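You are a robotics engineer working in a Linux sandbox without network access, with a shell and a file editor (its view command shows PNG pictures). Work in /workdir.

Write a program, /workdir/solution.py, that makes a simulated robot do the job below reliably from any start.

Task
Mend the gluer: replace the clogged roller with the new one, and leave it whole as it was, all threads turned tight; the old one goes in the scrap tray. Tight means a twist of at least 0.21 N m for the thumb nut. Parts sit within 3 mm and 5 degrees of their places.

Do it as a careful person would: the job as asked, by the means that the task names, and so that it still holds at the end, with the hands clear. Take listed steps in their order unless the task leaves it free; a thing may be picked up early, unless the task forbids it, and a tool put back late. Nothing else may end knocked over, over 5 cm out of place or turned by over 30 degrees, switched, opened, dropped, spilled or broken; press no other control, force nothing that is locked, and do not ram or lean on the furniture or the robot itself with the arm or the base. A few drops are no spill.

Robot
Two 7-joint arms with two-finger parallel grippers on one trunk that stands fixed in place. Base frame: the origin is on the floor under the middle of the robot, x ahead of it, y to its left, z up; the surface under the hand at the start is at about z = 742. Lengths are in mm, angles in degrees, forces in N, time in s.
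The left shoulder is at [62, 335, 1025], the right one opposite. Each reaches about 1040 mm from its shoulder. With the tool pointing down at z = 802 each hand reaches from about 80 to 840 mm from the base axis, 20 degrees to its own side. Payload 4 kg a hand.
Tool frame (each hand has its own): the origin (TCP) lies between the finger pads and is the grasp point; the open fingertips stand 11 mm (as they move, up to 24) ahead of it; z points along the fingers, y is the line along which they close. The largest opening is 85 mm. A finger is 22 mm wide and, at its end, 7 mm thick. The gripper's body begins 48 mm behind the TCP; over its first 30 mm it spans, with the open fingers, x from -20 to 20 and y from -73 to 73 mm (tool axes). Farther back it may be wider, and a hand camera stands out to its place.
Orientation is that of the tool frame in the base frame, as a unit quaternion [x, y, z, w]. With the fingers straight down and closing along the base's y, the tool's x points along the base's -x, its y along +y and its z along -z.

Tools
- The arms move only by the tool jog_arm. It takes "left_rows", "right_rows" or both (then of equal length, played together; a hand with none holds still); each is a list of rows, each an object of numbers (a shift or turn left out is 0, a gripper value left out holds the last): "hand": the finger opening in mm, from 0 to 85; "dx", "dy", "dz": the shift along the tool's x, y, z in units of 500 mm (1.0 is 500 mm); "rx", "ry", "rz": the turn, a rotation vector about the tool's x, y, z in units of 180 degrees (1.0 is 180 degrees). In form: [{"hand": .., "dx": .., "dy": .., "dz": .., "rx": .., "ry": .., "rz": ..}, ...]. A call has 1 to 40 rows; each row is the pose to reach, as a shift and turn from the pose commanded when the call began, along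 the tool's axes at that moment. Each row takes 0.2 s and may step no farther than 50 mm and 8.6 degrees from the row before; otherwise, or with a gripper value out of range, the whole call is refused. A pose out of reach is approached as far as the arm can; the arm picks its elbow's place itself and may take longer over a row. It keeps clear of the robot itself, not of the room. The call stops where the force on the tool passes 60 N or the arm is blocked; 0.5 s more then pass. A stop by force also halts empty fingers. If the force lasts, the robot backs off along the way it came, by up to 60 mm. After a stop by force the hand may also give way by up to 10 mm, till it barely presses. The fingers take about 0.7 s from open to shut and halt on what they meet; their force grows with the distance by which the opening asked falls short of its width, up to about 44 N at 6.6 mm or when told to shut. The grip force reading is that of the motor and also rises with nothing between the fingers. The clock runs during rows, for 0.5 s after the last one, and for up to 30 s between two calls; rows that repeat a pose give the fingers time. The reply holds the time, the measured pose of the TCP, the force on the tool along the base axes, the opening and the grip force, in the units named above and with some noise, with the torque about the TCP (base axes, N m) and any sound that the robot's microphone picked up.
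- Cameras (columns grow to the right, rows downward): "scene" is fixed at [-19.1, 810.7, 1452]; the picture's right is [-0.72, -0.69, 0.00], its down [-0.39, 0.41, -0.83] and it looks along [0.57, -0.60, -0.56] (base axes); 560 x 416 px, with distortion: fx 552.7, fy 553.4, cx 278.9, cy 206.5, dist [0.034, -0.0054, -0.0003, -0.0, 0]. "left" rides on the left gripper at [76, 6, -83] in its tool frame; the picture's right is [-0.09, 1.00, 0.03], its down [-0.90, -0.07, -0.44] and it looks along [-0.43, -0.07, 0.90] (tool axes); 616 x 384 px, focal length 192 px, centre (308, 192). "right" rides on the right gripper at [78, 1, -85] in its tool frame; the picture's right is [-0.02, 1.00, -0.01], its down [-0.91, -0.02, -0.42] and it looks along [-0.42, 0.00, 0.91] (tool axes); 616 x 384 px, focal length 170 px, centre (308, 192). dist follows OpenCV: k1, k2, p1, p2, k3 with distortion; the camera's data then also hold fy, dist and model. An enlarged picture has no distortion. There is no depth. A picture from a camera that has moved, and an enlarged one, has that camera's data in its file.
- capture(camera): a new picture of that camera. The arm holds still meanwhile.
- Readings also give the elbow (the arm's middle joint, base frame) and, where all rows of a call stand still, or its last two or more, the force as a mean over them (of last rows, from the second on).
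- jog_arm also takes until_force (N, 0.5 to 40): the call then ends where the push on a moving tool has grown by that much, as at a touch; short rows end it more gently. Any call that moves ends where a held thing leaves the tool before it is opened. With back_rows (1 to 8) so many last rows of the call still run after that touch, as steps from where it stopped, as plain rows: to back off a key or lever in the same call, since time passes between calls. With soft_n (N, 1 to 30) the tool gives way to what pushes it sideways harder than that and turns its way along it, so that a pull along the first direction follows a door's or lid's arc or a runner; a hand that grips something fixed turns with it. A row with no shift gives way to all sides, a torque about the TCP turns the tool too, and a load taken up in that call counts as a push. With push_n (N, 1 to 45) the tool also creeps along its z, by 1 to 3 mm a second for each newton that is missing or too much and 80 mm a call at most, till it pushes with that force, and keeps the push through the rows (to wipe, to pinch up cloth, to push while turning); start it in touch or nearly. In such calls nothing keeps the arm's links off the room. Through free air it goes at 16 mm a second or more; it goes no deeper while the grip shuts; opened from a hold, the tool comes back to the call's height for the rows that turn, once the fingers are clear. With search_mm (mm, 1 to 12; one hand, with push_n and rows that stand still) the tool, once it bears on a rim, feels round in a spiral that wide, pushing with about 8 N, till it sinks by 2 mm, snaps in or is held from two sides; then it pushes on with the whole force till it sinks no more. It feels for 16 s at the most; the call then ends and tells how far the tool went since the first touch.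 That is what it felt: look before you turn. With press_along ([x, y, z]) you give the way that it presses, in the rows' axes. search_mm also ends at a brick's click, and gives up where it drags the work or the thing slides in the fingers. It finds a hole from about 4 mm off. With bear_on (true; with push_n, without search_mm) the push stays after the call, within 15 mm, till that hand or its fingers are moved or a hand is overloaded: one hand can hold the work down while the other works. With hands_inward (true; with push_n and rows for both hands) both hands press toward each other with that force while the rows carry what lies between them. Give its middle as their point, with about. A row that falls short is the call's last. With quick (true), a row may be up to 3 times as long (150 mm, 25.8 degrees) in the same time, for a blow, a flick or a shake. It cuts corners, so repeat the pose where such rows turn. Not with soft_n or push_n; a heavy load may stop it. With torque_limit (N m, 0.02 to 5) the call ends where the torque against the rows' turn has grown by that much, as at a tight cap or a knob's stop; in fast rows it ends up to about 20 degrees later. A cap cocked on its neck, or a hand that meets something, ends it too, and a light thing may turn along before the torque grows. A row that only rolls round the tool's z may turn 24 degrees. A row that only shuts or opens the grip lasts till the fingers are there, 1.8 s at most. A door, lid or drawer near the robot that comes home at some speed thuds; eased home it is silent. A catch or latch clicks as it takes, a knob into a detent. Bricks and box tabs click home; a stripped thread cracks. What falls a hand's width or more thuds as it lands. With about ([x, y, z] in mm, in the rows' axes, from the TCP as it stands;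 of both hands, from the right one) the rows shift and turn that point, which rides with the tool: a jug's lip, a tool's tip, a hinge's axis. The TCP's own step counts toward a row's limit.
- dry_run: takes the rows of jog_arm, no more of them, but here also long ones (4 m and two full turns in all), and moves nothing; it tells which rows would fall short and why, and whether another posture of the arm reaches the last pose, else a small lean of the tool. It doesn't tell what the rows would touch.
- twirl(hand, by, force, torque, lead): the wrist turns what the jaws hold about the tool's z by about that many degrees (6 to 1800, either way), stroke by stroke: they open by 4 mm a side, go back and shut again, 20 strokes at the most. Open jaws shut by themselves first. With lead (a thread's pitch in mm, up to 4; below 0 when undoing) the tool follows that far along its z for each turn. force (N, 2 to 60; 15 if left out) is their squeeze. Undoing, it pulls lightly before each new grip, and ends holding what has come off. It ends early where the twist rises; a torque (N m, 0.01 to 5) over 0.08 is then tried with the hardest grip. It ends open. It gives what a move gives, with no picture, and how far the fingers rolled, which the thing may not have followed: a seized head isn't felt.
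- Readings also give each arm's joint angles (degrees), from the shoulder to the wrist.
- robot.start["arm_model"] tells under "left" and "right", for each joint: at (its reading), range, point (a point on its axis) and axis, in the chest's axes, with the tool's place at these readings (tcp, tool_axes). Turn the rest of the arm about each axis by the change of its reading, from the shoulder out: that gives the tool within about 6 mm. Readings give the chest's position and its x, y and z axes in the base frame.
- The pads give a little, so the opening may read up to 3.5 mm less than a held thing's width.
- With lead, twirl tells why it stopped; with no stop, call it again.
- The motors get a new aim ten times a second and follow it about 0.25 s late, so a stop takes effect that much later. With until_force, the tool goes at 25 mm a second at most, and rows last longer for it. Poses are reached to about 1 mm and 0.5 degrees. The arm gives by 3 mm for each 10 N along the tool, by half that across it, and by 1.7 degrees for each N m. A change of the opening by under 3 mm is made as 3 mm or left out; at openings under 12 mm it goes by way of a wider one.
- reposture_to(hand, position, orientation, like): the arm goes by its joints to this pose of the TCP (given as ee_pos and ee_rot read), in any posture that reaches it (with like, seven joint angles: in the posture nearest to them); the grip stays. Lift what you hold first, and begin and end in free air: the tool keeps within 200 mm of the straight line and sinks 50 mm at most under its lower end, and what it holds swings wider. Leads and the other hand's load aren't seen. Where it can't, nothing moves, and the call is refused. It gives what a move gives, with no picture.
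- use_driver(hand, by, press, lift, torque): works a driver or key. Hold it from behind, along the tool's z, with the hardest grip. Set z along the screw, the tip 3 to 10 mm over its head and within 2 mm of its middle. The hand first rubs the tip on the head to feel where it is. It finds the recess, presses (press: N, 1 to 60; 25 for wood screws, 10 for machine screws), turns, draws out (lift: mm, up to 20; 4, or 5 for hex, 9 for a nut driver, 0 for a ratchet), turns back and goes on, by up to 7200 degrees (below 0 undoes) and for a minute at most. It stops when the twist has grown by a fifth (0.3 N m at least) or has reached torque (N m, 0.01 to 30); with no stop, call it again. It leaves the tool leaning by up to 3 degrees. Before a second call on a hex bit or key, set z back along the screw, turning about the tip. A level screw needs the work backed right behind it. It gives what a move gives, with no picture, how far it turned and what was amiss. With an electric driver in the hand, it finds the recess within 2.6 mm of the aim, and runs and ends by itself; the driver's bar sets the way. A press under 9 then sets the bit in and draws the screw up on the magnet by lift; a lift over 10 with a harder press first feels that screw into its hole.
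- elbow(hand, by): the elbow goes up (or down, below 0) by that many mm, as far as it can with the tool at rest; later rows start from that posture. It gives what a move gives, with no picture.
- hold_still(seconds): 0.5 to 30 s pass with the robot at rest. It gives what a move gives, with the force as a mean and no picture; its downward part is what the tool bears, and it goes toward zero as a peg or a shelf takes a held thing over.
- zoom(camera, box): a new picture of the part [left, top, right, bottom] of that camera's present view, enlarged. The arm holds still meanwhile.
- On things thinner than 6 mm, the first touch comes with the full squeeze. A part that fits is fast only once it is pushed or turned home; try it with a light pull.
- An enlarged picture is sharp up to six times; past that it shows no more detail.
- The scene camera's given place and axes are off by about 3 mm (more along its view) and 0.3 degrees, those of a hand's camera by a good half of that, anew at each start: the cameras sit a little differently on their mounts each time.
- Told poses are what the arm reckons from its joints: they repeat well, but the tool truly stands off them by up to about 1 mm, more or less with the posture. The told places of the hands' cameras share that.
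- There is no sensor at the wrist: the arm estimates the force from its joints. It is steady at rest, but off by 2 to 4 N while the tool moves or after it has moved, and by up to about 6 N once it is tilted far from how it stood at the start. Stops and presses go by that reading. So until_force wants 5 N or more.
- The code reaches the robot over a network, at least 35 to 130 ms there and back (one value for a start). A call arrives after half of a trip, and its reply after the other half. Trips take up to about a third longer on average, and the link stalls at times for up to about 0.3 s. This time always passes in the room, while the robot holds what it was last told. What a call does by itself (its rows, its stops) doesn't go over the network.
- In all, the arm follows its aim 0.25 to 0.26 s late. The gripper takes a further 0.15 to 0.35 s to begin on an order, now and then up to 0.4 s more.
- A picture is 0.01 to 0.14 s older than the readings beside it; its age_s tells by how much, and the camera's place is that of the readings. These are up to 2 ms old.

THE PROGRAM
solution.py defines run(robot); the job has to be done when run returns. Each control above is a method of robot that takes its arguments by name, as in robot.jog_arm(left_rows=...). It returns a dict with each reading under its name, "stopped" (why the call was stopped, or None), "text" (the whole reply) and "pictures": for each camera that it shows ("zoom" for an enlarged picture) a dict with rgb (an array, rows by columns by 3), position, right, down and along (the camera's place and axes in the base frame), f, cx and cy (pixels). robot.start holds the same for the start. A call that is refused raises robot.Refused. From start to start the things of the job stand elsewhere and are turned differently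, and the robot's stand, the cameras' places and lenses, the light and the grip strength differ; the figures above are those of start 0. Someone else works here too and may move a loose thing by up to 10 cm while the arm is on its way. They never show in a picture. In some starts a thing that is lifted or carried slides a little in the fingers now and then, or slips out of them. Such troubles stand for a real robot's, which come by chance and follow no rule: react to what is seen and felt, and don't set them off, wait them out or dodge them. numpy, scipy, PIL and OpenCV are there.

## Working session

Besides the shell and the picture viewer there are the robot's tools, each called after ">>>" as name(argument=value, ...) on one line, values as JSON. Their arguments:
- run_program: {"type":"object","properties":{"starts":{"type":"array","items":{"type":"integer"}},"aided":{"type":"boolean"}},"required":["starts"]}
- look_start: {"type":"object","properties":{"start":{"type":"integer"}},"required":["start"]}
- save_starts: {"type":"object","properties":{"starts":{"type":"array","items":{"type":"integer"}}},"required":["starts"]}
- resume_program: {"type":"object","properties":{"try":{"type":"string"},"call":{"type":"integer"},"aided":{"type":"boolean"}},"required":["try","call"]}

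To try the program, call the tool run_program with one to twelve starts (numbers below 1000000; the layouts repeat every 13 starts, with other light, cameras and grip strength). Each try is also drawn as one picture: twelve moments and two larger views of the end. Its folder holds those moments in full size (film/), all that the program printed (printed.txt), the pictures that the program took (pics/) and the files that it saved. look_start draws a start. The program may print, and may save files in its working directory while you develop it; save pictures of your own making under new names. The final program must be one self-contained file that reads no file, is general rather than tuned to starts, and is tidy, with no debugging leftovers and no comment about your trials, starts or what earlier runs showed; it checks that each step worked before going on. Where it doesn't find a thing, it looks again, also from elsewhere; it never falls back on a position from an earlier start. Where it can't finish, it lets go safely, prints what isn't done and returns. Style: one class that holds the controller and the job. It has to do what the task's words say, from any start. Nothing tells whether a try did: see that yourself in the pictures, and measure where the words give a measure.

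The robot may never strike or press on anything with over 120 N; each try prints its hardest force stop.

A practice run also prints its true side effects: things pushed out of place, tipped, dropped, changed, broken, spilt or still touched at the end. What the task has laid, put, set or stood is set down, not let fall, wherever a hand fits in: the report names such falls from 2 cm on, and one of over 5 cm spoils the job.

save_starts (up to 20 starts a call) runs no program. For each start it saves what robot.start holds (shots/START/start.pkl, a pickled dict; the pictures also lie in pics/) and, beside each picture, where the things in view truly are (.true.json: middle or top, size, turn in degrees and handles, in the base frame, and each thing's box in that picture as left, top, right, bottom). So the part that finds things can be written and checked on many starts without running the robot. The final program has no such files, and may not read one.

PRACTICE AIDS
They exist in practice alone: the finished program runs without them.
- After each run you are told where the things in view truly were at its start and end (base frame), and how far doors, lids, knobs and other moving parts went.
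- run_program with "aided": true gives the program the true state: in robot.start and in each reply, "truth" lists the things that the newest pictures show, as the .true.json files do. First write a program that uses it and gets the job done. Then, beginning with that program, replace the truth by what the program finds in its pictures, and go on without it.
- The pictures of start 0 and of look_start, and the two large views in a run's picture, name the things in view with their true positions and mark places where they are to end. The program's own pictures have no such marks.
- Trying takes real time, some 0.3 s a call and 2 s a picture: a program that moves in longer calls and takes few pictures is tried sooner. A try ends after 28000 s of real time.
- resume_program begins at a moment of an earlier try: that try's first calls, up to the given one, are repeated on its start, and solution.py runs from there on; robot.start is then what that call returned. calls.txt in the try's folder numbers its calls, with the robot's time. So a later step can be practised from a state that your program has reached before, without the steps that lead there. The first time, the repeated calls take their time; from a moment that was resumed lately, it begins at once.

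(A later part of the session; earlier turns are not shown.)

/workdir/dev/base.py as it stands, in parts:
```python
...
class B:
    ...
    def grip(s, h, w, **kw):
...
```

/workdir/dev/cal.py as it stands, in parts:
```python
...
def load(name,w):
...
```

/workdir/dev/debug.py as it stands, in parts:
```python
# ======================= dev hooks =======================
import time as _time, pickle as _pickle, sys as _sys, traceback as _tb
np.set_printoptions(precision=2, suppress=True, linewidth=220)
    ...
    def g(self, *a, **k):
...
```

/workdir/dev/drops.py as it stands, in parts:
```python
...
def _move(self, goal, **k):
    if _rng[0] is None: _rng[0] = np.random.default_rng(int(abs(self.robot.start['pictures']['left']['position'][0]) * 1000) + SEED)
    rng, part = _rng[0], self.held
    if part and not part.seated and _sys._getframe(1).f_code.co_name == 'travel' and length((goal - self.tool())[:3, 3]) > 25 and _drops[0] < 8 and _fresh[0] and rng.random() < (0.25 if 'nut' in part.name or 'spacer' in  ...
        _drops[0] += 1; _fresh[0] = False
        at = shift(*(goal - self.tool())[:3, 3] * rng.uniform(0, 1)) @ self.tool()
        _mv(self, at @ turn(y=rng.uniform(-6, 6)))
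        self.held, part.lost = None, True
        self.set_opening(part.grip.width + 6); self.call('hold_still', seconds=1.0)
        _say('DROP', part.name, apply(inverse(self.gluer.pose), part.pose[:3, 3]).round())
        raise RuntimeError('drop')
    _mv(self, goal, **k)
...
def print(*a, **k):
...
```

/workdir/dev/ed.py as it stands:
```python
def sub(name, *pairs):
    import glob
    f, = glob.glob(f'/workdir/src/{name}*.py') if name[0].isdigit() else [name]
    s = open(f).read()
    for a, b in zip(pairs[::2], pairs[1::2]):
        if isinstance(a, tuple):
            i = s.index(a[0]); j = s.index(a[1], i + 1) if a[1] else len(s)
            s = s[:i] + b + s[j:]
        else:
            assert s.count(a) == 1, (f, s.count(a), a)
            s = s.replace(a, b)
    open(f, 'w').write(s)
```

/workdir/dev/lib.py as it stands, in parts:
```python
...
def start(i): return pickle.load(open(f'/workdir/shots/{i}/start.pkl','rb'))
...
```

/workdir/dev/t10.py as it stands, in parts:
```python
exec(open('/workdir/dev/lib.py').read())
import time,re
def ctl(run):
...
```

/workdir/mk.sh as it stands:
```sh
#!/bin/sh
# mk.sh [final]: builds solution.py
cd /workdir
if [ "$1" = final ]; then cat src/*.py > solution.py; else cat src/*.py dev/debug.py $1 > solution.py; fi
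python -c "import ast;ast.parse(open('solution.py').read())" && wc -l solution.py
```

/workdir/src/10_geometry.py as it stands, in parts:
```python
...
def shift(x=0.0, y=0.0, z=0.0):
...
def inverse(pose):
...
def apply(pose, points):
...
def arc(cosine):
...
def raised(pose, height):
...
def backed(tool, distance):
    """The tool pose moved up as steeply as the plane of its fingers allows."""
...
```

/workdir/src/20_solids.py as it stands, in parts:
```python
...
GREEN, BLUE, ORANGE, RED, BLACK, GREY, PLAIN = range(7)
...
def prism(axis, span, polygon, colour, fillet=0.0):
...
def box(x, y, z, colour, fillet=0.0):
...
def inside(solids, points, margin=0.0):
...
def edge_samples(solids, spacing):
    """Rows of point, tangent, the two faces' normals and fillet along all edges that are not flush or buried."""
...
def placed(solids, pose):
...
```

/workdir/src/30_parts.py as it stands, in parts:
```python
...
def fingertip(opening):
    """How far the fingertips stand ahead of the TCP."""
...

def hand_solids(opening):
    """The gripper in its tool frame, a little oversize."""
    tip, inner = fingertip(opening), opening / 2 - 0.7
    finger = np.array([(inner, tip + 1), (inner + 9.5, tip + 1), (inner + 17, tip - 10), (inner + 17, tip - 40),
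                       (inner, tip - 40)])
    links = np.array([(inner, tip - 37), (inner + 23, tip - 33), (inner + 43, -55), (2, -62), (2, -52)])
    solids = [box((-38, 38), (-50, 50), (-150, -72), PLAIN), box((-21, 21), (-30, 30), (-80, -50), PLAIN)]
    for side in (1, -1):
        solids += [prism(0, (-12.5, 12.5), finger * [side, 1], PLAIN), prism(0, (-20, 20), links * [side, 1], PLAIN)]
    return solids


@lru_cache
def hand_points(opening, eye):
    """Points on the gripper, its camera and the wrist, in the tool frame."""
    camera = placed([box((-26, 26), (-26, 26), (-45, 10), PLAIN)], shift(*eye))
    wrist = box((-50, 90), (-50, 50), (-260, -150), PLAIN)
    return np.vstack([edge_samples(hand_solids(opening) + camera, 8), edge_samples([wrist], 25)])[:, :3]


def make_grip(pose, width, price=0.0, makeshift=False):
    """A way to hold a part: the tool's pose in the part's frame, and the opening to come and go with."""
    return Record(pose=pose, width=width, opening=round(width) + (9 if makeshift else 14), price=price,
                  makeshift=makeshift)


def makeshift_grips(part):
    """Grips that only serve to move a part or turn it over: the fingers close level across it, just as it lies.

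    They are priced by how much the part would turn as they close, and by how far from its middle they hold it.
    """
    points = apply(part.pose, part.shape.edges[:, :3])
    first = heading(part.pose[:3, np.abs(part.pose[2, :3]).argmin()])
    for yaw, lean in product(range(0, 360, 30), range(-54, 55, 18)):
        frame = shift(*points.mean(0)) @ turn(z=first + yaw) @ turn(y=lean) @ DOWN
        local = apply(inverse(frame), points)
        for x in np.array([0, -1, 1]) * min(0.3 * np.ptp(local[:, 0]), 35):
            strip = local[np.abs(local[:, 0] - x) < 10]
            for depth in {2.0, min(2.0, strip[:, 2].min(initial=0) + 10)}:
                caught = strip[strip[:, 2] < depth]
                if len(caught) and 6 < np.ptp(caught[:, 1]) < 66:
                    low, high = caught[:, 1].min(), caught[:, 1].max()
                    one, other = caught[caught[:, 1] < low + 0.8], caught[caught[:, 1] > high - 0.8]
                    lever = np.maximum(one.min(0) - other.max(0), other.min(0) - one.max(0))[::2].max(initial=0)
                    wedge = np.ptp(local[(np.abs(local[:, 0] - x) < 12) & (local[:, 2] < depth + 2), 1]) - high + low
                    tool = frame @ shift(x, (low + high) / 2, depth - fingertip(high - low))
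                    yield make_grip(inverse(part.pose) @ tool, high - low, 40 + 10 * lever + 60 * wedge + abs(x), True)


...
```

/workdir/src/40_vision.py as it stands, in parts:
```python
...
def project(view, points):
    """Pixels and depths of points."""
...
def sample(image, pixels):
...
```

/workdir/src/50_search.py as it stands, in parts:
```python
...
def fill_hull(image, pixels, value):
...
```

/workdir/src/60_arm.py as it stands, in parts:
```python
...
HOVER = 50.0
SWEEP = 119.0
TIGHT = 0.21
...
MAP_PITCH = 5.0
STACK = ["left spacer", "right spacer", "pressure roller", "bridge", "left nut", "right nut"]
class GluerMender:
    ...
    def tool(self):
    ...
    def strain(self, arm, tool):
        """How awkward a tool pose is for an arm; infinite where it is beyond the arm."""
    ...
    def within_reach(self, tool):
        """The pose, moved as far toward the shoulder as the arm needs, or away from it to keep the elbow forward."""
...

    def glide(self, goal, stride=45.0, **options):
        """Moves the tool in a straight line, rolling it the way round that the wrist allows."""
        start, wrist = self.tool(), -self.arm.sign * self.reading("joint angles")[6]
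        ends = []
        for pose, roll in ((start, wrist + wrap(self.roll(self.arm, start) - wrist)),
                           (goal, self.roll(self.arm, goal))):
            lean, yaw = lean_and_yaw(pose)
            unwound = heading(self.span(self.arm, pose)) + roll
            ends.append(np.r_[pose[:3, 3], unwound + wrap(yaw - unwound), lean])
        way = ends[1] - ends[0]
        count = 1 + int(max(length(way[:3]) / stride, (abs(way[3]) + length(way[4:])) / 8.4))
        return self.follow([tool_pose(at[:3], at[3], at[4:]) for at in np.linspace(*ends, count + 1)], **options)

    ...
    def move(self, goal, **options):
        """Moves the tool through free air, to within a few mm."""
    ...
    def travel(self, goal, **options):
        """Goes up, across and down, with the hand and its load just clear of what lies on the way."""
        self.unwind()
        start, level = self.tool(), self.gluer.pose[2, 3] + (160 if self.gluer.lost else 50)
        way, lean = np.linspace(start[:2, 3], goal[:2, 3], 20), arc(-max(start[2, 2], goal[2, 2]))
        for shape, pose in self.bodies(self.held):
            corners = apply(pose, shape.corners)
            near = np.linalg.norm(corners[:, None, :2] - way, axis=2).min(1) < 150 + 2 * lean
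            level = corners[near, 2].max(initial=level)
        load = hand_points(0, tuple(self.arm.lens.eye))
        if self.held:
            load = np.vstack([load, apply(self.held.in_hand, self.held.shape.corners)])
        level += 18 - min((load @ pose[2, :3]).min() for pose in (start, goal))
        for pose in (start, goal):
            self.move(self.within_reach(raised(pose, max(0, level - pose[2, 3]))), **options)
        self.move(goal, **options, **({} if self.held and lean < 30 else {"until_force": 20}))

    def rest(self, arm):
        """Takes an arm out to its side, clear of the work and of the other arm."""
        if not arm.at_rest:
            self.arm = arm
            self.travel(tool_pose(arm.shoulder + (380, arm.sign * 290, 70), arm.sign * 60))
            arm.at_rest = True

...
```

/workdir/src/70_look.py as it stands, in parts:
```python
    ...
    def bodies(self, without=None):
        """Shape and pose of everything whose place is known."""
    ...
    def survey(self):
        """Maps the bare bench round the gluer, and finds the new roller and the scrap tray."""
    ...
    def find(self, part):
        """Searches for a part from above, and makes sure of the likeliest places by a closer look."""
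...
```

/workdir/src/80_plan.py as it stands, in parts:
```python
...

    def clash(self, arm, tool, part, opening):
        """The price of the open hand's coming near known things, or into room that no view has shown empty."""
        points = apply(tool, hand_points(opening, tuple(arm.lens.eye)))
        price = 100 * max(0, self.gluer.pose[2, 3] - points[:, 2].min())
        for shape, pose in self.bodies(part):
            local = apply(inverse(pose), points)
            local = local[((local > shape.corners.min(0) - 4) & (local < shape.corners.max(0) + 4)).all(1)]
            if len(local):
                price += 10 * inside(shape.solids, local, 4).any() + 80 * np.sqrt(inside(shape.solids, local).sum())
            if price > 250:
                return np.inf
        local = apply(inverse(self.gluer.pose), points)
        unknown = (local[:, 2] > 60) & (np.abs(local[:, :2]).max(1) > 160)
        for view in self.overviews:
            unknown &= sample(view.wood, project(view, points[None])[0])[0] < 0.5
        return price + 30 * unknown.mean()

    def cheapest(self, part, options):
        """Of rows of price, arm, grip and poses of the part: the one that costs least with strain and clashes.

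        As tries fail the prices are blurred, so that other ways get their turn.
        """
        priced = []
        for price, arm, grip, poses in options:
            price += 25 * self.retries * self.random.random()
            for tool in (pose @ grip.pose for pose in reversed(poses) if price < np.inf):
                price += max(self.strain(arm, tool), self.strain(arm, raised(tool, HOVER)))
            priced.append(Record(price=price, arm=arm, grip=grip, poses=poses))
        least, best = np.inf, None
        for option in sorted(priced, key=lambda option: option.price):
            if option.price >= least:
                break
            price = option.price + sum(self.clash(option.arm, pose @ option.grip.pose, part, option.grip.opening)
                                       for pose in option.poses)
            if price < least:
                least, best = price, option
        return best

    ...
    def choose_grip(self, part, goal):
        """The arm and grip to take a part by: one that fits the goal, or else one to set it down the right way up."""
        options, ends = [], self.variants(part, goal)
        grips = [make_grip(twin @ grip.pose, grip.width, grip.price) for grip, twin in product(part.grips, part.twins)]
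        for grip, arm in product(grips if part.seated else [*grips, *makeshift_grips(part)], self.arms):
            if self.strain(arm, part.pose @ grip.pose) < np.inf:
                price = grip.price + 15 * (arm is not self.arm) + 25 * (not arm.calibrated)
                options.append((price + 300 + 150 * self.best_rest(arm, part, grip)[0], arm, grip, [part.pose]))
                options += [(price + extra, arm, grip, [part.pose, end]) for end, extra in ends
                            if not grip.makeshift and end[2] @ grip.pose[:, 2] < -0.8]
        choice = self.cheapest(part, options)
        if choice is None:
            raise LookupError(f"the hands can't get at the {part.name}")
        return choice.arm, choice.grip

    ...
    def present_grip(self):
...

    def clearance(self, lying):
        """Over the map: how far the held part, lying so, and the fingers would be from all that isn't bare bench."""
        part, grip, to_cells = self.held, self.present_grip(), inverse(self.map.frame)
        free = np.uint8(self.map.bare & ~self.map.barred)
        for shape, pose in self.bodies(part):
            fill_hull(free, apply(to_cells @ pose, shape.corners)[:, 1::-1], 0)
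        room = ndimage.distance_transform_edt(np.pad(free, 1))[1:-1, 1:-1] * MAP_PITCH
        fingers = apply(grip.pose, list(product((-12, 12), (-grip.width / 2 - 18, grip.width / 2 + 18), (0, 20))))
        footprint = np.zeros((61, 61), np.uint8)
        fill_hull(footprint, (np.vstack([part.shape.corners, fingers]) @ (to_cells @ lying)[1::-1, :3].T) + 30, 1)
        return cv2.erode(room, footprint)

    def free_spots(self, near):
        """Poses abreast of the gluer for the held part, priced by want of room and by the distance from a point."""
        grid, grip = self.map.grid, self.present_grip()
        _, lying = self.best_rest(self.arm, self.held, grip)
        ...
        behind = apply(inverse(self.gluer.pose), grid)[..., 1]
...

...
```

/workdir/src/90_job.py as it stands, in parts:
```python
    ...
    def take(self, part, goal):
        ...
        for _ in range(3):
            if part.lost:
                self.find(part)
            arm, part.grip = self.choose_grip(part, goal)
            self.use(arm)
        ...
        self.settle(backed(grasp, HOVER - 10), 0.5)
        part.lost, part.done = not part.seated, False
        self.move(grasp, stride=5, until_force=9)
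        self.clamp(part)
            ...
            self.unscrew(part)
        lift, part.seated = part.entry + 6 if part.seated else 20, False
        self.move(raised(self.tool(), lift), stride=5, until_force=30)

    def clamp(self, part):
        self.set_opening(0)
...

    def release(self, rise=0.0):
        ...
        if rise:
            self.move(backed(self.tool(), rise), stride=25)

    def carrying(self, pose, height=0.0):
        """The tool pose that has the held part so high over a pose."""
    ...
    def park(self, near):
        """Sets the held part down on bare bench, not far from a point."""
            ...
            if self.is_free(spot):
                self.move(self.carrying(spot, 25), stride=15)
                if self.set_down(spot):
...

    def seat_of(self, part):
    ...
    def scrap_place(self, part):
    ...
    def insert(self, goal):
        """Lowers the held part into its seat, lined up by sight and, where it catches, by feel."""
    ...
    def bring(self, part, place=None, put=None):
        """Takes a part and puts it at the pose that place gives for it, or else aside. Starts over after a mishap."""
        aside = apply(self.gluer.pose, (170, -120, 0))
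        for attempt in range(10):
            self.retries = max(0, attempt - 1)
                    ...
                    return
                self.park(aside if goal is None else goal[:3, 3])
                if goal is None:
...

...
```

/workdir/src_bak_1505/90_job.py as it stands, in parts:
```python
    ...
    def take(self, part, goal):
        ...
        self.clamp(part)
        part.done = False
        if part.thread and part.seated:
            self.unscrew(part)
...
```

View /workdir/v/a.png

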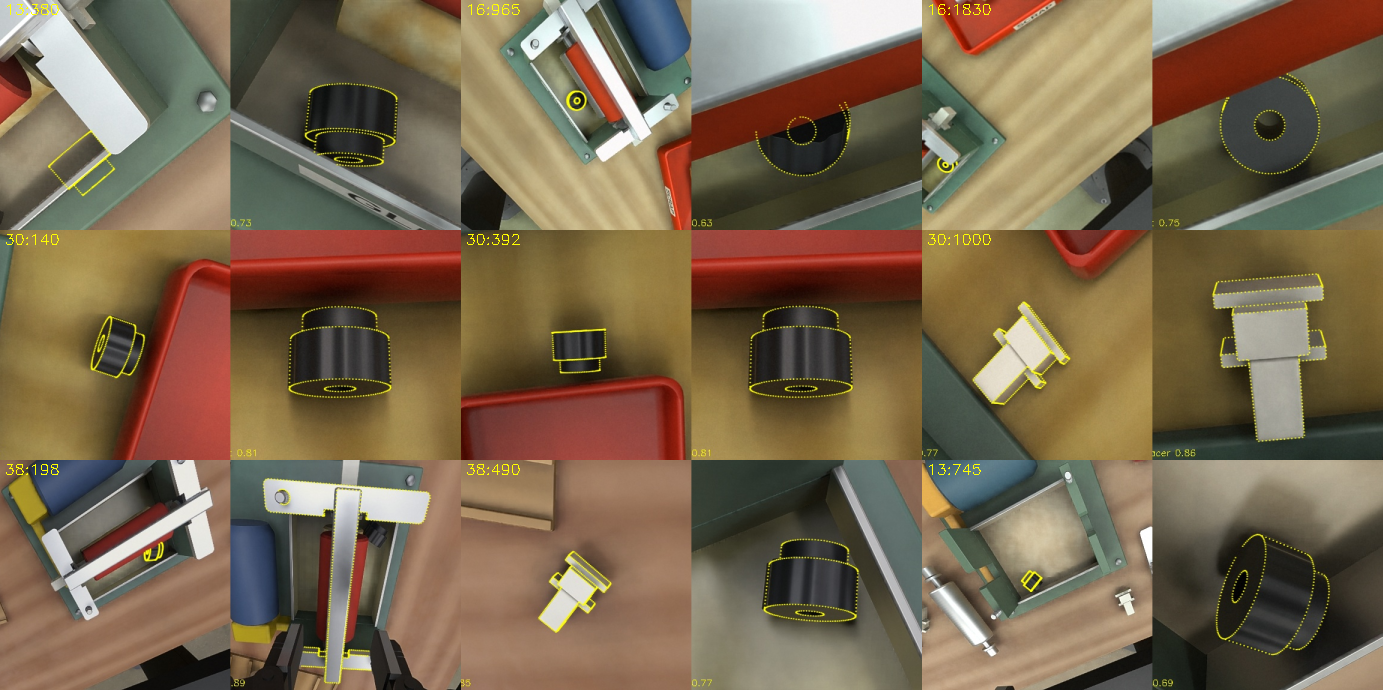

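```bash
cd /workdir && cat > /tmp/e.py <<'E'
import sys; sys.path.insert(0,'/workdir/dev')
from ed import sub
sub('30',('def hand_solids','def make_grip'),'''def hand_solids(opening):
    """The gripper in its tool frame, a little oversize; the two fingers come first."""
    tip, inner = fingertip(opening), opening / 2 - 0.7
    finger = np.array([(inner, tip + 1), (inner + 9.5, tip + 1), (inner + 17, tip - 10), (inner + 17, tip - 40),
                       (inner, tip - 40)])
    links = np.array([(inner, tip - 37), (inner + 23, tip - 33), (inner + 43, -55), (2, -62), (2, -52)])
    jaws = [prism(0, (-half, half), polygon * [side, 1], PLAIN)
            for half, polygon in ((12.5, finger), (20, links)) for side in (1, -1)]
    return [*jaws, box((-38, 38), (-50, 50), (-150, -72), PLAIN), box((-21, 21), (-30, 30), (-80, -50), PLAIN)]


@lru_cache(maxsize=None)
def hand_points(opening, eye):
    """Points on the gripper, its camera and the wrist, in the tool frame."""
    hand, camera = hand_solids(opening), placed([box((-26, 26), (-26, 26), (-45, 10), PLAIN)], shift(*eye))
    wrist = [box((-50, 90), (-50, 50), (-260, -150), PLAIN)]
    return np.vstack([edge_samples(hand[:2], 2.5), edge_samples(hand[2:] + camera, 6), edge_samples(wrist, 20)])[:, :3]


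''','def makeshift_grips','''def footprint(part, grip):
    """Points round a part and the open fingers that come for it, in its own frame."""
    fingers = product((-12, 12), (-grip.width / 2 - 18, grip.width / 2 + 18), (0, 20))
    return np.vstack([part.shape.corners, apply(grip.pose, list(fingers))])


def makeshift_grips''')
sub('60','def glide(self, goal, stride=45.0, **options):\n        """Moves the tool in a straight line, rolling it the way round that the wrist allows."""',
'''def glide(self, goal, stride=GENTLE, **options):
        """Moves the tool in a straight line, by a stride a row, rolling it the way round that the wrist allows."""''',
'SWEEP = 119.0','GENTLE, BRISK = 13.0, 45.0\nSWEEP = 119.0',
('        for pose in (start, goal):\n            self.move(self.within','    def rest'),'''        for pose, stride in ((start, GENTLE), (goal, BRISK)):
            self.move(self.within_reach(raised(pose, max(0, level - pose[2, 3]))), stride=stride, **options)
        self.move(goal, **options, **({} if self.held and lean < 30 else {"until_force": 20}))

''','arc(-max(start[2, 2], goal[2, 2]))','arc(-max(start[2, 2], goal[2, 2]))')
sub('80',('    def clash','    def cheapest'),'''    def clash(self, arm, tool, part, opening):
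        """The price of the open hand's coming down near known things, or into room that no view has shown empty."""
        hand = hand_points(opening, tuple(arm.lens.eye))
        points = np.vstack([apply(backed(tool, distance), hand) for distance in (0, 20, 40)])
        price = 100 * max(0, self.gluer.pose[2, 3] - points[:, 2].min())
        for shape, pose in self.bodies(part):
            local = apply(inverse(pose), points)
            local = local[((local > shape.corners.min(0) - 4) & (local < shape.corners.max(0) + 4)).all(1)]
            local = local[inside(shape.solids, local, 4)] if len(local) else local
            if len(local):
                hits = inside(shape.solids, local).sum()
                price += 180 + 40 * np.sqrt(hits) if hits else 10
            if price > 400:
                return np.inf
        points = points[:len(hand):3]
        local = apply(inverse(self.gluer.pose), points)
        unknown = (local[:, 2] > 60) & (np.abs(local[:, :2]).max(1) > 160)
        for view in self.overviews:
            unknown &= sample(view.wood, project(view, points[None])[0])[0] < 0.5
        return price + 40 * unknown.mean()

''','300 + 150 * self.best_rest','300 + 120 * self.best_rest',
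('    def clearance','    def free_spots'),'''    def clearance(self, lying):
        """Over the map: how far the held part, lying so, and the fingers would be from all that isn't bare bench."""
        free, to_cells = np.uint8(self.map.bare & ~self.map.barred), inverse(self.map.frame)
        taken = [apply(pose, shape.corners) for shape, pose in self.bodies(self.held)]
        taken += [apply(part.pose, footprint(part, part.grips[0])) for part in self.parts.values()
                  if part is not self.held and not part.lost]
        for points in taken:
            fill_hull(free, apply(to_cells, points)[:, 1::-1], 0)
        room = ndimage.distance_transform_edt(np.pad(free, 1))[1:-1, 1:-1] * MAP_PITCH
        stencil = np.zeros((61, 61), np.uint8)
        fill_hull(stencil, footprint(self.held, self.present_grip()) @ (to_cells @ lying)[1::-1, :3].T + 30, 1)
        return cv2.erode(room, stencil)

''')
sub('90','''        part.lost, part.done = not part.seated, False
''','''        part.done = False
''','''            if part.lost:
                self.find(part)
            arm, part''','''            if part.lost or (self.retries % 3 == 2 and not part.seated):
                self.find(part)
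            arm, part''',
('        lift, part.seated =','    def clamp'),'''        start = self.tool()
        if self.glide(raised(start, part.entry + 6 if part.seated else 20), stride=5, until_force=30):
            self.glide(start, stride=5, until_force=9)
            self.release(HOVER)
            raise RuntimeError(f"the {part.name} is caught")
        part.seated = False

''','self.move(backed(self.tool(), rise), stride=25)','self.move(backed(self.tool(), rise))','self.carrying(spot, 25), stride=15)','self.carrying(spot, 25))',
'        aside = apply(self.gluer.pose, (170, -120, 0))\n','','self.park(aside if goal is None else goal[:3, 3])','self.park((part.pose if goal is None else goal)[:3, 3])')
sub('60','self.held, part.lost = None, True','self.held, part.lost, part.seated = None, True, False')
E
python /tmp/e.py; cat > dev/t11.py <<'E'
__name__='x'
exec(open('/workdir/dev/t10.py').read())
for run in sorted(glob.glob('/workdir/runs/015_*')+glob.glob('/workdir/runs/013_*')+glob.glob('/workdir/runs/017_start4')):
    m=ctl(run); old=pickle.load(open(run+'/survey.pkl','rb'))['parts']
    for n,p in m.parts.items(): p.pose=old[n].pose; p.lost=False; p.seated=n!='new roller'
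    out=[]; t=time.time()
    for n in [*STACK[::-1],'clogged roller','new roller']:
        p=m.parts[n]
        try: arm,g=m.choose_grip(p,m.seat_of(p) if 'new' in n else m.scrap_place(p) if 'clog' in n else None)
        except AttributeError as e: out.append(str(e)); break
        T=p.pose@g.pose; m.arm=arm
        out.append(f'{arm.side[0]}{m.strain(arm,T):.0f}/{m.clash(arm,T,p,g.opening):.0f}{"m" if g.makeshift else ""}'); p.lost=True
    print(run[14:],*out,f'{time.time()-t:.1f}s')
E
python dev/t11.py
```

```text
Traceback (most recent call last):
  File "/workdir/dev/t11.py", line 4, in <module>
    m=ctl(run); old=pickle.load(open(run+'/survey.pkl','rb'))['parts']
  File "<string>", line 5, in ctl
AttributeError: 'GluerMender' object has no attribute 'map'
```

```bash
cd /workdir && sed -i "s#^for run in .*#for run in sorted(glob.glob('/workdir/runs/02[12]_*')):#" dev/t11.py && python dev/t11.py
```

```text
021_start26 l0/0 l0/0 l2/0 l2/0 l8/10 l2/10 l4/0 l15/1 1.3s
021_start27 r7/0 l0/0 l2/0 l2/0 l7/10 l2/10 r4/0 r1/3 1.1s
021_start28 r0/0 r0/0 r2/0 r2/0 r2/10 r8/10 r2/0 l4/5 1.1s
021_start29 l0/0 l0/0 l2/0 l2/0 l6/10 l2/10 l3/0 l3/1 1.2s
021_start31 l0/0 l0/0 l2/0 l2/0 l5/11 l3/11 l2/0 l5/9 1.0s
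021_start32 r9/0 r0/0 r3/0 r2/0 r2/10 l2/10 r2/0 l4/16 0.8s
021_start33 l0/0 l0/0 l2/0 l2/0 l3/11 l5/11 l2/0 l4/8 0.7s
021_start34 l0/0 l0/0 l2/0 l2/0 l3/10 l3/10 l2/0 l1/1 0.8s
022_start13 l0/0 l0/0 l2/0 l2/0 l8/10 l2/10 l3/0 l15/1 1.3s
022_start16 l0/0 l0/0 l2/0 l2/0 l6/10 l2/10 l2/0 l3/1 1.2s
022_start17 r0/0 r0/0 r2/0 r2/0 r2/10 l2/10 r2/0 l4/5 1.1s
022_start30 r0/0 r0/0 r2/0 r2/0 r2/10 l2/10 r2/0 l2/4 1.1s
022_start35 l0/0 l0/0 l3/0 l3/0 l3/11 l3/11 l3/0 l0/12 0.7s
022_start36 r0/0 r1/0 r1/0 r1/0 r2/10 r14/10 r1/0 r2/10 1.3s
022_start37 l0/0 l0/0 l2/0 l2/0 l10/11 l2/11 l2/0 l16/0 0.9s
022_start38 l0/0 l0/0 l2/0 l2/0 l25/1 l14/1 r1/0 l6/14 1.1s
```

```bash
cd /workdir && sed -i 's/^import time as _time,/import warnings as _w; _w.simplefilter("ignore")\nimport time as _time,/' dev/debug.py && ./mk.sh && du -sh runs && df -h /workdir | tail -1
```

```text
1731 solution.py
6.2G	runs
/dev/vda        252G  7.7G   74G  10% /
```

>>> run_program(starts=[40,41,42,43,44,45,46,47,48,49,50,51])

```text
start 40: the program ran to its end; ended at 1294 s after 707 calls; force stops 0; side effects: none; picture: runs/023_start40/film.png
truly, at the start (base frame, mm): new roller middle [427.0, 155.0, 767.0], turned -86.0 degrees; pressure roller middle [601.0, 96.0, 837.0], turned -89.0 degrees; spacer block middle [603.0, 9.0, 816.0], turned -89.0 degrees; spacer block middle [600.0, 184.0, 816.0], turned 91.0 degrees; bridge bar middle [602.0, 96.0, 863.0], turned -89.0 degrees; thumb nut middle [649.0, 20.0, 865.0], turned -89.0 degrees; thumb nut middle [555.0, 173.0, 866.0], turned -146.0 degrees; clogged roller middle [602.0, 96.0, 794.0], turned -89.0 degrees; scrap tray top [717.0, -172.0, 750.0], turned -99.0 degrees; roller cradle middle [598.0, 421.0, 752.0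], turned -63.0 degrees
truly, at the end (base frame, mm): new roller middle [602.0, 96.0, 794.0], turned -89.0 degrees; pressure roller middle [602.0, 95.0, 837.0], turned -89.0 degrees; spacer block middle [604.0, 8.0, 816.0], turned -89.0 degrees; spacer block middle [600.0, 185.0, 816.0], turned 91.0 degrees; bridge bar middle [602.0, 95.0, 863.0], turned -89.0 degrees; thumb nut middle [649.0, 20.0, 865.0], turned 137.0 degrees; thumb nut middle [555.0, 173.0, 865.0], turned 74.0 degrees; clogged roller middle [717.0, -171.0, 771.0], turned 81.0 degrees; scrap tray top [717.0, -172.0, 750.0], turned -99.0 degrees; right punched insole middle [477.0, -806.0, 761.0], turned -87.0 degrees; insole rest middle [482.0, -806.0, 752.0], turned 1.0 degrees; right pegged last middle [666.0, -763.0, 781.0], turned 4.0 degrees; roller cradle middle [598.0, 421.0, 752.0], turned -63.0 degrees
Once more: the left nut slipped out of the fingers.
Once more: the fingers did not close on the left nut.
The gluer is mended.
calls 707 clock 1293.8 real 1245 cpu 58

start 41: the program ran to its end; ended at 1108 s after 623 calls; force stops 0; side effects: none; picture: runs/023_start41/film.png
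truly, at the start (base frame, mm): new roller middle [572.0, 193.0, 760.0], turned 68.0 degrees; pressure roller middle [527.0, -99.0, 827.0], turned -91.0 degrees; spacer block middle [525.0, -191.0, 804.0], turned -91.0 degrees; spacer block middle [528.0, -8.0, 804.0], turned 89.0 degrees; bridge bar middle [527.0, -99.0, 854.0], turned -91.0 degrees; thumb nut middle [574.0, -181.0, 856.0], turned 33.0 degrees; thumb nut middle [481.0, -18.0, 856.0], turned 98.0 degrees; clogged roller middle [527.0, -99.0, 782.0], turned -91.0 degrees; scrap tray top [633.0, -402.0, 736.0], turned -72.0 degrees; roller cradle middle [572.0, 193.0, 738.0], turned -112.0 degrees
truly, at the end (base frame, mm): new roller middle [528.0, -100.0, 782.0], turned 89.0 degrees; pressure roller middle [527.0, -99.0, 827.0], turned -91.0 degrees; spacer block middle [526.0, -192.0, 804.0], turned -91.0 degrees; spacer block middle [528.0, -7.0, 804.0], turned 89.0 degrees; bridge bar middle [527.0, -99.0, 854.0], turned -91.0 degrees; thumb nut middle [574.0, -181.0, 856.0], turned 81.0 degrees; thumb nut middle [481.0, -18.0, 856.0], turned 14.0 degrees; clogged roller middle [639.0, -398.0, 758.0], turned -72.0 degrees; scrap tray top [633.0, -402.0, 736.0], turned -72.0 degrees
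Once more: the clogged roller slipped out of the fingers.
The gluer is mended.
calls 623 clock 1107.8 real 1100 cpu 43

start 42: the program ran to its end; ended at 1042 s after 610 calls; force stops 0; side effects: none; picture: runs/023_start42/film.png
truly, at the start (base frame, mm): new roller middle [389.0, 318.0, 763.0], turned -98.0 degrees; pressure roller middle [502.0, 114.0, 832.0], turned -96.0 degrees; spacer block middle [494.0, 28.0, 810.0], turned -96.0 degrees; spacer block middle [511.0, 200.0, 810.0], turned 84.0 degrees; bridge bar middle [503.0, 114.0, 857.0], turned -96.0 degrees; thumb nut middle [540.0, 34.0, 859.0], turned 33.0 degrees; thumb nut middle [465.0, 194.0, 859.0], turned -96.0 degrees; clogged roller middle [502.0, 114.0, 789.0], turned -96.0 degrees; scrap tray top [543.0, -184.0, 745.0], turned -111.0 degrees; roller cradle middle [562.0, 424.0, 748.0], turned 42.0 degrees; scrap tray middle [543.0, -184.0, 759.0], turned -111.0 degrees; leaflet middle [790.0, 378.0, 867.0], turned -90.0 degrees
truly, at the end (base frame, mm): new roller middle [503.0, 114.0, 789.0], turned 84.0 degrees; pressure roller middle [502.0, 114.0, 832.0], turned -96.0 degrees; spacer block middle [494.0, 27.0, 810.0], turned -96.0 degrees; spacer block middle [511.0, 200.0, 810.0], turned 84.0 degrees; bridge bar middle [502.0, 113.0, 857.0], turned -96.0 degrees; thumb nut middle [540.0, 34.0, 859.0], turned -124.0 degrees; thumb nut middle [465.0, 194.0, 859.0], turned 101.0 degrees; clogged roller middle [543.0, -184.0, 766.0], turned 69.0 degrees; scrap tray top [543.0, -184.0, 745.0], turned -111.0 degrees; right pegged last middle [464.0, -747.0, 780.0], turned -3.0 degrees; left pegged last middle [455.0, -841.0, 780.0], turned -9.0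 degrees; right punched insole middle [271.0, -768.0, 757.0], turned -94.0 degrees; insole rest middle [276.0, -768.0, 748.0], turned -6.0 degrees; roller cradle middle [562.0, 424.0, 748.0], turned 42.0 degrees
The gluer is mended.
calls 610 clock 1042.2 real 1016 cpu 37

start 43: the program ran to its end; ended at 1293 s after 719 calls; force stops 0; side effects: none; picture: runs/023_start43/film.png
truly, at the start (base frame, mm): new roller middle [520.0, 294.0, 758.0], turned 47.0 degrees; pressure roller middle [599.0, 37.0, 823.0], turned -88.0 degrees; spacer block middle [602.0, -52.0, 801.0], turned -88.0 degrees; spacer block middle [596.0, 125.0, 801.0], turned 92.0 degrees; bridge bar middle [599.0, 37.0, 848.0], turned -88.0 degrees; thumb nut middle [648.0, -39.0, 850.0], turned -88.0 degrees; thumb nut middle [550.0, 113.0, 850.0], turned -88.0 degrees; clogged roller middle [599.0, 37.0, 779.0], turned -88.0 degrees; scrap tray top [694.0, -273.0, 735.0], turned -92.0 degrees; roller cradle middle [520.0, 294.0, 736.0], turned -133.0 degrees
truly, at the end (base frame, mm): new roller middle [600.0, 36.0, 779.0], turned 92.0 degrees; pressure roller middle [599.0, 37.0, 823.0], turned -88.0 degrees; spacer block middle [603.0, -53.0, 801.0], turned -88.0 degrees; spacer block middle [596.0, 126.0, 801.0], turned 92.0 degrees; bridge bar middle [599.0, 37.0, 848.0], turned -88.0 degrees; thumb nut middle [648.0, -39.0, 850.0], turned -128.0 degrees; thumb nut middle [550.0, 113.0, 850.0], turned 104.0 degrees; clogged roller middle [694.0, -273.0, 756.0], turned 88.0 degrees; scrap tray top [694.0, -273.0, 735.0], turned -92.0 degrees; right punched insole middle [492.0, -868.0, 745.0], turned -86.0 degrees; insole rest middle [498.0, -868.0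, 737.0], turned 2.0 degrees; right pegged last middle [681.0, -821.0, 770.0], turned 5.0 degrees
The gluer is mended.
calls 719 clock 1293.4 real 1230 cpu 63

start 44: the program ran to its end; ended at 1100 s after 604 calls; force stops 0; side effects: none; picture: runs/023_start44/film.png
truly, at the start (base frame, mm): new roller middle [522.0, 583.0, 773.0], turned -117.0 degrees; pressure roller middle [501.0, 214.0, 847.0], turned -89.0 degrees; spacer block middle [503.0, 118.0, 823.0], turned -89.0 degrees; spacer block middle [499.0, 310.0, 823.0], turned 91.0 degrees; bridge bar middle [502.0, 214.0, 875.0], turned -89.0 degrees; thumb nut middle [554.0, 131.0, 878.0], turned -29.0 degrees; thumb nut middle [450.0, 298.0, 877.0], turned -89.0 degrees; clogged roller middle [501.0, 214.0, 799.0], turned -89.0 degrees; scrap tray top [616.0, -89.0, 750.0], turned -80.0 degrees; scrap tray middle [616.0, -89.0, 763.0], turned -80.0 degrees; roller cradle middle [490.0, 460.0, 753.0], turned -126.0 degrees
truly, at the end (base frame, mm): new roller middle [502.0, 214.0, 799.0], turned 91.0 degrees; pressure roller middle [501.0, 214.0, 847.0], turned -89.0 degrees; spacer block middle [503.0, 118.0, 823.0], turned -89.0 degrees; spacer block middle [499.0, 311.0, 823.0], turned 91.0 degrees; bridge bar middle [503.0, 214.0, 875.0], turned -89.0 degrees; thumb nut middle [554.0, 131.0, 877.0], turned -56.0 degrees; thumb nut middle [450.0, 298.0, 877.0], turned 23.0 degrees; clogged roller middle [617.0, -89.0, 773.0], turned -80.0 degrees; scrap tray top [616.0, -89.0, 750.0], turned -80.0 degrees; right pegged last middle [572.0, -644.0, 784.0], turned 4.0 degrees; right punched insole middle [383.0, -689.0, 761.0], turned -87.0 degrees; left pegged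 last middle [575.0, -739.0, 784.0], turned -2.0 degrees; insole rest middle [388.0, -688.0, 753.0], turned 1.0 degrees; roller cradle middle [490.0, 460.0, 753.0], turned -126.0 degrees; left punched insole middle [393.0, -899.0, 761.0], turned -91.0 degrees; insole rest middle [388.0, -898.0, 753.0], turned 1.0 degrees
The gluer is mended.
calls 604 clock 1099.7 real 1027 cpu 50

start 45: the program ran to its end; ended at 1334 s after 729 calls; force stops 0; side effects: none; picture: runs/023_start45/film.png
truly, at the start (base frame, mm): new roller middle [749.0, 264.0, 777.0], turned -119.0 degrees; pressure roller middle [651.0, -22.0, 843.0], turned -86.0 degrees; spacer block middle [657.0, -112.0, 821.0], turned -86.0 degrees; spacer block middle [645.0, 68.0, 821.0], turned 94.0 degrees; bridge bar middle [651.0, -22.0, 870.0], turned -86.0 degrees; thumb nut middle [704.0, -98.0, 872.0], turned -86.0 degrees; thumb nut middle [599.0, 54.0, 872.0], turned 143.0 degrees; clogged roller middle [651.0, -22.0, 798.0], turned -86.0 degrees; scrap tray top [763.0, -290.0, 753.0], turned -84.0 degrees; roller cradle middle [687.0, 235.0, 755.0], turned -117.0 degrees
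truly, at the end (base frame, mm): new roller middle [651.0, -22.0, 798.0], turned -86.0 degrees; pressure roller middle [651.0, -21.0, 843.0], turned -86.0 degrees; spacer block middle [658.0, -113.0, 821.0], turned -86.0 degrees; spacer block middle [645.0, 69.0, 821.0], turned 94.0 degrees; bridge bar middle [651.0, -21.0, 870.0], turned -86.0 degrees; thumb nut middle [704.0, -98.0, 872.0], turned 146.0 degrees; thumb nut middle [599.0, 54.0, 872.0], turned 98.0 degrees; clogged roller middle [763.0, -289.0, 775.0], turned -83.0 degrees; scrap tray top [763.0, -290.0, 753.0], turned -84.0 degrees
Once more: the right spacer slipped out of the fingers.
Once more: the right spacer slipped out of the fingers.
The gluer is mended.
calls 729 clock 1334.2 real 1233 cpu 89

start 46: the program ran to its end; ended at 1149 s after 648 calls; force stops 0; side effects: none; picture: runs/023_start46/film.png
truly, at the start (base frame, mm): new roller middle [558.0, 711.0, 771.0], turned -131.0 degrees; pressure roller middle [509.0, 411.0, 844.0], turned -97.0 degrees; spacer block middle [497.0, 312.0, 820.0], turned -97.0 degrees; spacer block middle [521.0, 510.0, 820.0], turned 83.0 degrees; bridge bar middle [510.0, 411.0, 873.0], turned -97.0 degrees; thumb nut middle [551.0, 317.0, 877.0], turned -159.0 degrees; thumb nut middle [469.0, 504.0, 876.0], turned -97.0 degrees; clogged roller middle [509.0, 411.0, 795.0], turned -97.0 degrees; scrap tray top [583.0, 90.0, 745.0], turned -113.0 degrees; scrap tray middle [583.0, 90.0, 759.0], turned -113.0 degrees; roller cradle middle [583.0, 738.0, 747.0], turned -131.0 degrees; leaflet middle [866.0, 651.0, 878.0], turned -103.0 degrees
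truly, at the end (base frame, mm): new roller middle [510.0, 411.0, 795.0], turned 83.0 degrees; pressure roller middle [509.0, 410.0, 844.0], turned -97.0 degrees; spacer block middle [497.0, 311.0, 820.0], turned -97.0 degrees; spacer block middle [522.0, 510.0, 820.0], turned 83.0 degrees; bridge bar middle [510.0, 410.0, 873.0], turned -97.0 degrees; thumb nut middle [551.0, 317.0, 876.0], turned -148.0 degrees; thumb nut middle [469.0, 504.0, 876.0], turned 143.0 degrees; clogged roller middle [583.0, 91.0, 769.0], turned 67.0 degrees; scrap tray top [583.0, 90.0, 745.0], turned -113.0 degrees; left pegged last middle [447.0, -544.0, 781.0], turned -10.0 degrees; right pegged last middle [459.0, -450.0, 781.0], turned -4.0 degrees; leaflet middle [716.0, -602.0, 878.0], turned -97.0 degrees; roller cradle middle [583.0, 738.0, 747.0], turned -131.0 degrees; left punched insole middle [245.0, -676.0, 756.0], turned -99.0 degrees; insole rest middle [240.0, -675.0, 747.0], turned -7.0 degrees; right punched insole middle [265.0, -467.0, 756.0], turned -95.0 degrees
The gluer is mended.
calls 648 clock 1149.4 real 1093 cpu 35

start 47: the program ran to its end; ended at 1411 s after 802 calls; force stops 0; side effects: none; picture: runs/023_start47/film.png
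truly, at the start (base frame, mm): new roller middle [599.0, 399.0, 766.0], turned 170.0 degrees; pressure roller middle [655.0, 231.0, 837.0], turned -91.0 degrees; spacer block middle [653.0, 143.0, 815.0], turned -91.0 degrees; spacer block middle [657.0, 320.0, 815.0], turned 89.0 degrees; bridge bar middle [655.0, 231.0, 863.0], turned -91.0 degrees; thumb nut middle [700.0, 152.0, 866.0], turned -105.0 degrees; thumb nut middle [611.0, 310.0, 866.0], turned 79.0 degrees; clogged roller middle [655.0, 231.0, 793.0], turned -91.0 degrees; scrap tray top [730.0, -64.0, 748.0], turned -111.0 degrees
truly, at the end (base frame, mm): 
Once more: the new roller has slid in the fingers.
Once more: the bridge slipped out of the fingers.
Once more: the left arm was stopped in row 8 (left hand): the force on the tool changed by as much as was asked; the commanded pose now lies on the row's line, as far along as the tool got.
Once more: the left arm was stopped in row 6 (left hand): the force on the tool changed by as much as was asked; the commanded pose now lies on the row's line, as far along as the tool got.
Once more: the left arm was stopped in row 9 (left hand): the force on the tool changed by as much as was asked; the commanded pose now lies on the row's line, as far along as the tool got.
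The gluer is mended.
calls 802 clock 1411.2 real 1329 cpu 103

start 48: the program ran to its end; ended at 1187 s after 675 calls; force stops 0; side effects: none; picture: runs/023_start48/film.png
truly, at the start (base frame, mm): new roller middle [675.0, 596.0, 755.0], turned 24.0 degrees; pressure roller middle [596.0, 359.0, 834.0], turned -84.0 degrees; spacer block middle [606.0, 261.0, 809.0], turned -84.0 degrees; spacer block middle [585.0, 456.0, 809.0], turned 96.0 degrees; bridge bar middle [596.0, 359.0, 862.0], turned -84.0 degrees; thumb nut middle [656.0, 278.0, 865.0], turned 119.0 degrees; thumb nut middle [536.0, 439.0, 866.0], turned 0.0 degrees; clogged roller middle [596.0, 359.0, 785.0], turned -84.0 degrees; scrap tray top [725.0, 98.0, 735.0], turned -74.0 degrees; roller cradle middle [558.0, 627.0, 738.0], turned -56.0 degrees
truly, at the end (base frame, mm): new roller middle [596.0, 359.0, 785.0], turned -84.0 degrees; pressure roller middle [596.0, 358.0, 834.0], turned -84.0 degrees; spacer block middle [607.0, 260.0, 810.0], turned -84.0 degrees; spacer block middle [586.0, 457.0, 810.0], turned 96.0 degrees; bridge bar middle [595.0, 360.0, 862.0], turned 96.0 degrees; thumb nut middle [656.0, 278.0, 865.0], turned -97.0 degrees; thumb nut middle [536.0, 439.0, 865.0], turned -125.0 degrees; clogged roller middle [727.0, 99.0, 759.0], turned -74.0 degrees; scrap tray top [725.0, 98.0, 735.0], turned -74.0 degrees; right punched insole middle [554.0, -551.0, 747.0], turned -82.0 degrees; roller cradle middle [557.0, 626.0, 738.0], turned -56.0 degrees; insole rest middle [560.0, -550.0, 738.0], turned 6.0 degrees; left punched insole middle [582.0, -759.0, 747.0], turned -86.0 degrees; insole rest middle [577.0, -760.0, 738.0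], turned 6.0 degrees; left pegged last middle [750.0, -585.0, 771.0], turned 3.0 degrees
The gluer is mended.
calls 675 clock 1187.0 real 1146 cpu 49

start 49: the program ran to its end; ended at 1140 s after 637 calls; force stops 0; side effects: none; picture: runs/023_start49/film.png
truly, at the start (base frame, mm): new roller middle [479.0, 192.0, 759.0], turned 179.0 degrees; pressure roller middle [491.0, 37.0, 828.0], turned -93.0 degrees; spacer block middle [487.0, -49.0, 807.0], turned -93.0 degrees; spacer block middle [495.0, 124.0, 807.0], turned 87.0 degrees; bridge bar middle [492.0, 37.0, 854.0], turned -93.0 degrees; thumb nut middle [533.0, -40.0, 857.0], turned 168.0 degrees; thumb nut middle [450.0, 115.0, 856.0], turned -10.0 degrees; clogged roller middle [491.0, 37.0, 786.0], turned -93.0 degrees; scrap tray top [565.0, -233.0, 742.0], turned -84.0 degrees; roller cradle middle [552.0, 333.0, 744.0], turned -79.0 degrees; scrap tray middle [565.0, -233.0, 757.0], turned -84.0 degrees
truly, at the end (base frame, mm): new roller middle [492.0, 38.0, 786.0], turned -92.0 degrees; pressure roller middle [492.0, 37.0, 828.0], turned -92.0 degrees; spacer block middle [488.0, -49.0, 807.0], turned -93.0 degrees; spacer block middle [495.0, 124.0, 807.0], turned 88.0 degrees; bridge bar middle [492.0, 37.0, 853.0], turned -92.0 degrees; thumb nut middle [533.0, -40.0, 855.0], turned 113.0 degrees; thumb nut middle [450.0, 115.0, 855.0], turned 25.0 degrees; clogged roller middle [567.0, -233.0, 763.0], turned -84.0 degrees; scrap tray top [565.0, -233.0, 742.0], turned -84.0 degrees; right pegged last middle [502.0, -824.0, 778.0], turned 0.0 degrees; right punched insole middle [310.0, -856.0, 754.0], turned -91.0 degrees; left pegged last middle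 [498.0, -919.0, 778.0], turned -6.0 degrees; insole rest middle [315.0, -856.0, 745.0], turned -3.0 degrees
The gluer is mended.
calls 637 clock 1140.3 real 1188 cpu 61

start 50: the program ran to its end; ended at 1049 s after 587 calls; force stops 0; side effects: none; picture: runs/023_start50/film.png
truly, at the start (base frame, mm): new roller middle [403.0, 372.0, 767.0], turned -32.0 degrees; pressure roller middle [547.0, 393.0, 842.0], turned -52.0 degrees; spacer block middle [606.0, 319.0, 819.0], turned -52.0 degrees; spacer block middle [489.0, 467.0, 819.0], turned 128.0 degrees; bridge bar middle [548.0, 393.0, 870.0], turned -52.0 degrees; thumb nut middle [638.0, 359.0, 873.0], turned -23.0 degrees; thumb nut middle [458.0, 428.0, 873.0], turned -6.0 degrees; clogged roller middle [548.0, 393.0, 795.0], turned -52.0 degrees; scrap tray top [800.0, 254.0, 747.0], turned -52.0 degrees
truly, at the end (base frame, mm): new roller middle [549.0, 393.0, 795.0], turned -52.0 degrees; pressure roller middle [548.0, 392.0, 842.0], turned -52.0 degrees; spacer block middle [607.0, 318.0, 819.0], turned -52.0 degrees; spacer block middle [489.0, 468.0, 819.0], turned 128.0 degrees; bridge bar middle [549.0, 393.0, 870.0], turned -52.0 degrees; thumb nut middle [638.0, 359.0, 872.0], turned -53.0 degrees; thumb nut middle [458.0, 428.0, 872.0], turned 43.0 degrees; clogged roller middle [800.0, 254.0, 770.0], turned -52.0 degrees; scrap tray top [800.0, 254.0, 747.0], turned -52.0 degrees; roller cradle middle [357.0, 682.0, 750.0], turned -4.0 degrees; leaflet middle [611.0, 869.0, 886.0], turned -53.0 degrees
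The gluer is mended.
calls 587 clock 1049.0 real 992 cpu 35

start 51: the program ran to its end; ended at 1172 s after 672 calls; force stops 0; side effects: none; picture: runs/023_start51/film.png
truly, at the start (base frame, mm): new roller middle [607.0, 370.0, 776.0], turned 84.0 degrees; pressure roller middle [490.0, 88.0, 838.0], turned -86.0 degrees; spacer block middle [495.0, 2.0, 817.0], turned -86.0 degrees; spacer block middle [484.0, 173.0, 817.0], turned 94.0 degrees; bridge bar middle [490.0, 88.0, 863.0], turned -86.0 degrees; thumb nut middle [539.0, 16.0, 866.0], turned -34.0 degrees; thumb nut middle [441.0, 160.0, 866.0], turned 79.0 degrees; clogged roller middle [490.0, 88.0, 796.0], turned -86.0 degrees; scrap tray top [594.0, -194.0, 753.0], turned -100.0 degrees; roller cradle middle [563.0, 342.0, 755.0], turned -100.0 degrees; scrap tray middle [594.0, -194.0, 768.0], turned -100.0 degrees; leaflet middle [802.0, 402.0, 878.0], turned -94.0 degrees
truly, at the end (base frame, mm): new roller middle [491.0, 87.0, 796.0], turned -86.0 degrees; pressure roller middle [490.0, 87.0, 838.0], turned -86.0 degrees; spacer block middle [495.0, 2.0, 817.0], turned -86.0 degrees; spacer block middle [485.0, 173.0, 817.0], turned 94.0 degrees; bridge bar middle [489.0, 87.0, 863.0], turned -86.0 degrees; thumb nut middle [539.0, 16.0, 865.0], turned -2.0 degrees; thumb nut middle [441.0, 160.0, 865.0], turned 133.0 degrees; clogged roller middle [595.0, -194.0, 774.0], turned 80.0 degrees; scrap tray top [594.0, -194.0, 753.0], turned -100.0 degrees; right pegged last middle [591.0, -768.0, 788.0], turned 7.0 degrees; right punched insole middle [403.0, -820.0, 764.0], turned -84.0 degrees; insole rest middle [409.0, -819.0, 755.0], turned 4.0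 degrees; left pegged last middle [597.0, -862.0, 788.0], turned 1.0 degrees
The gluer is mended.
calls 672 clock 1171.6 real 1125 cpu 52
```

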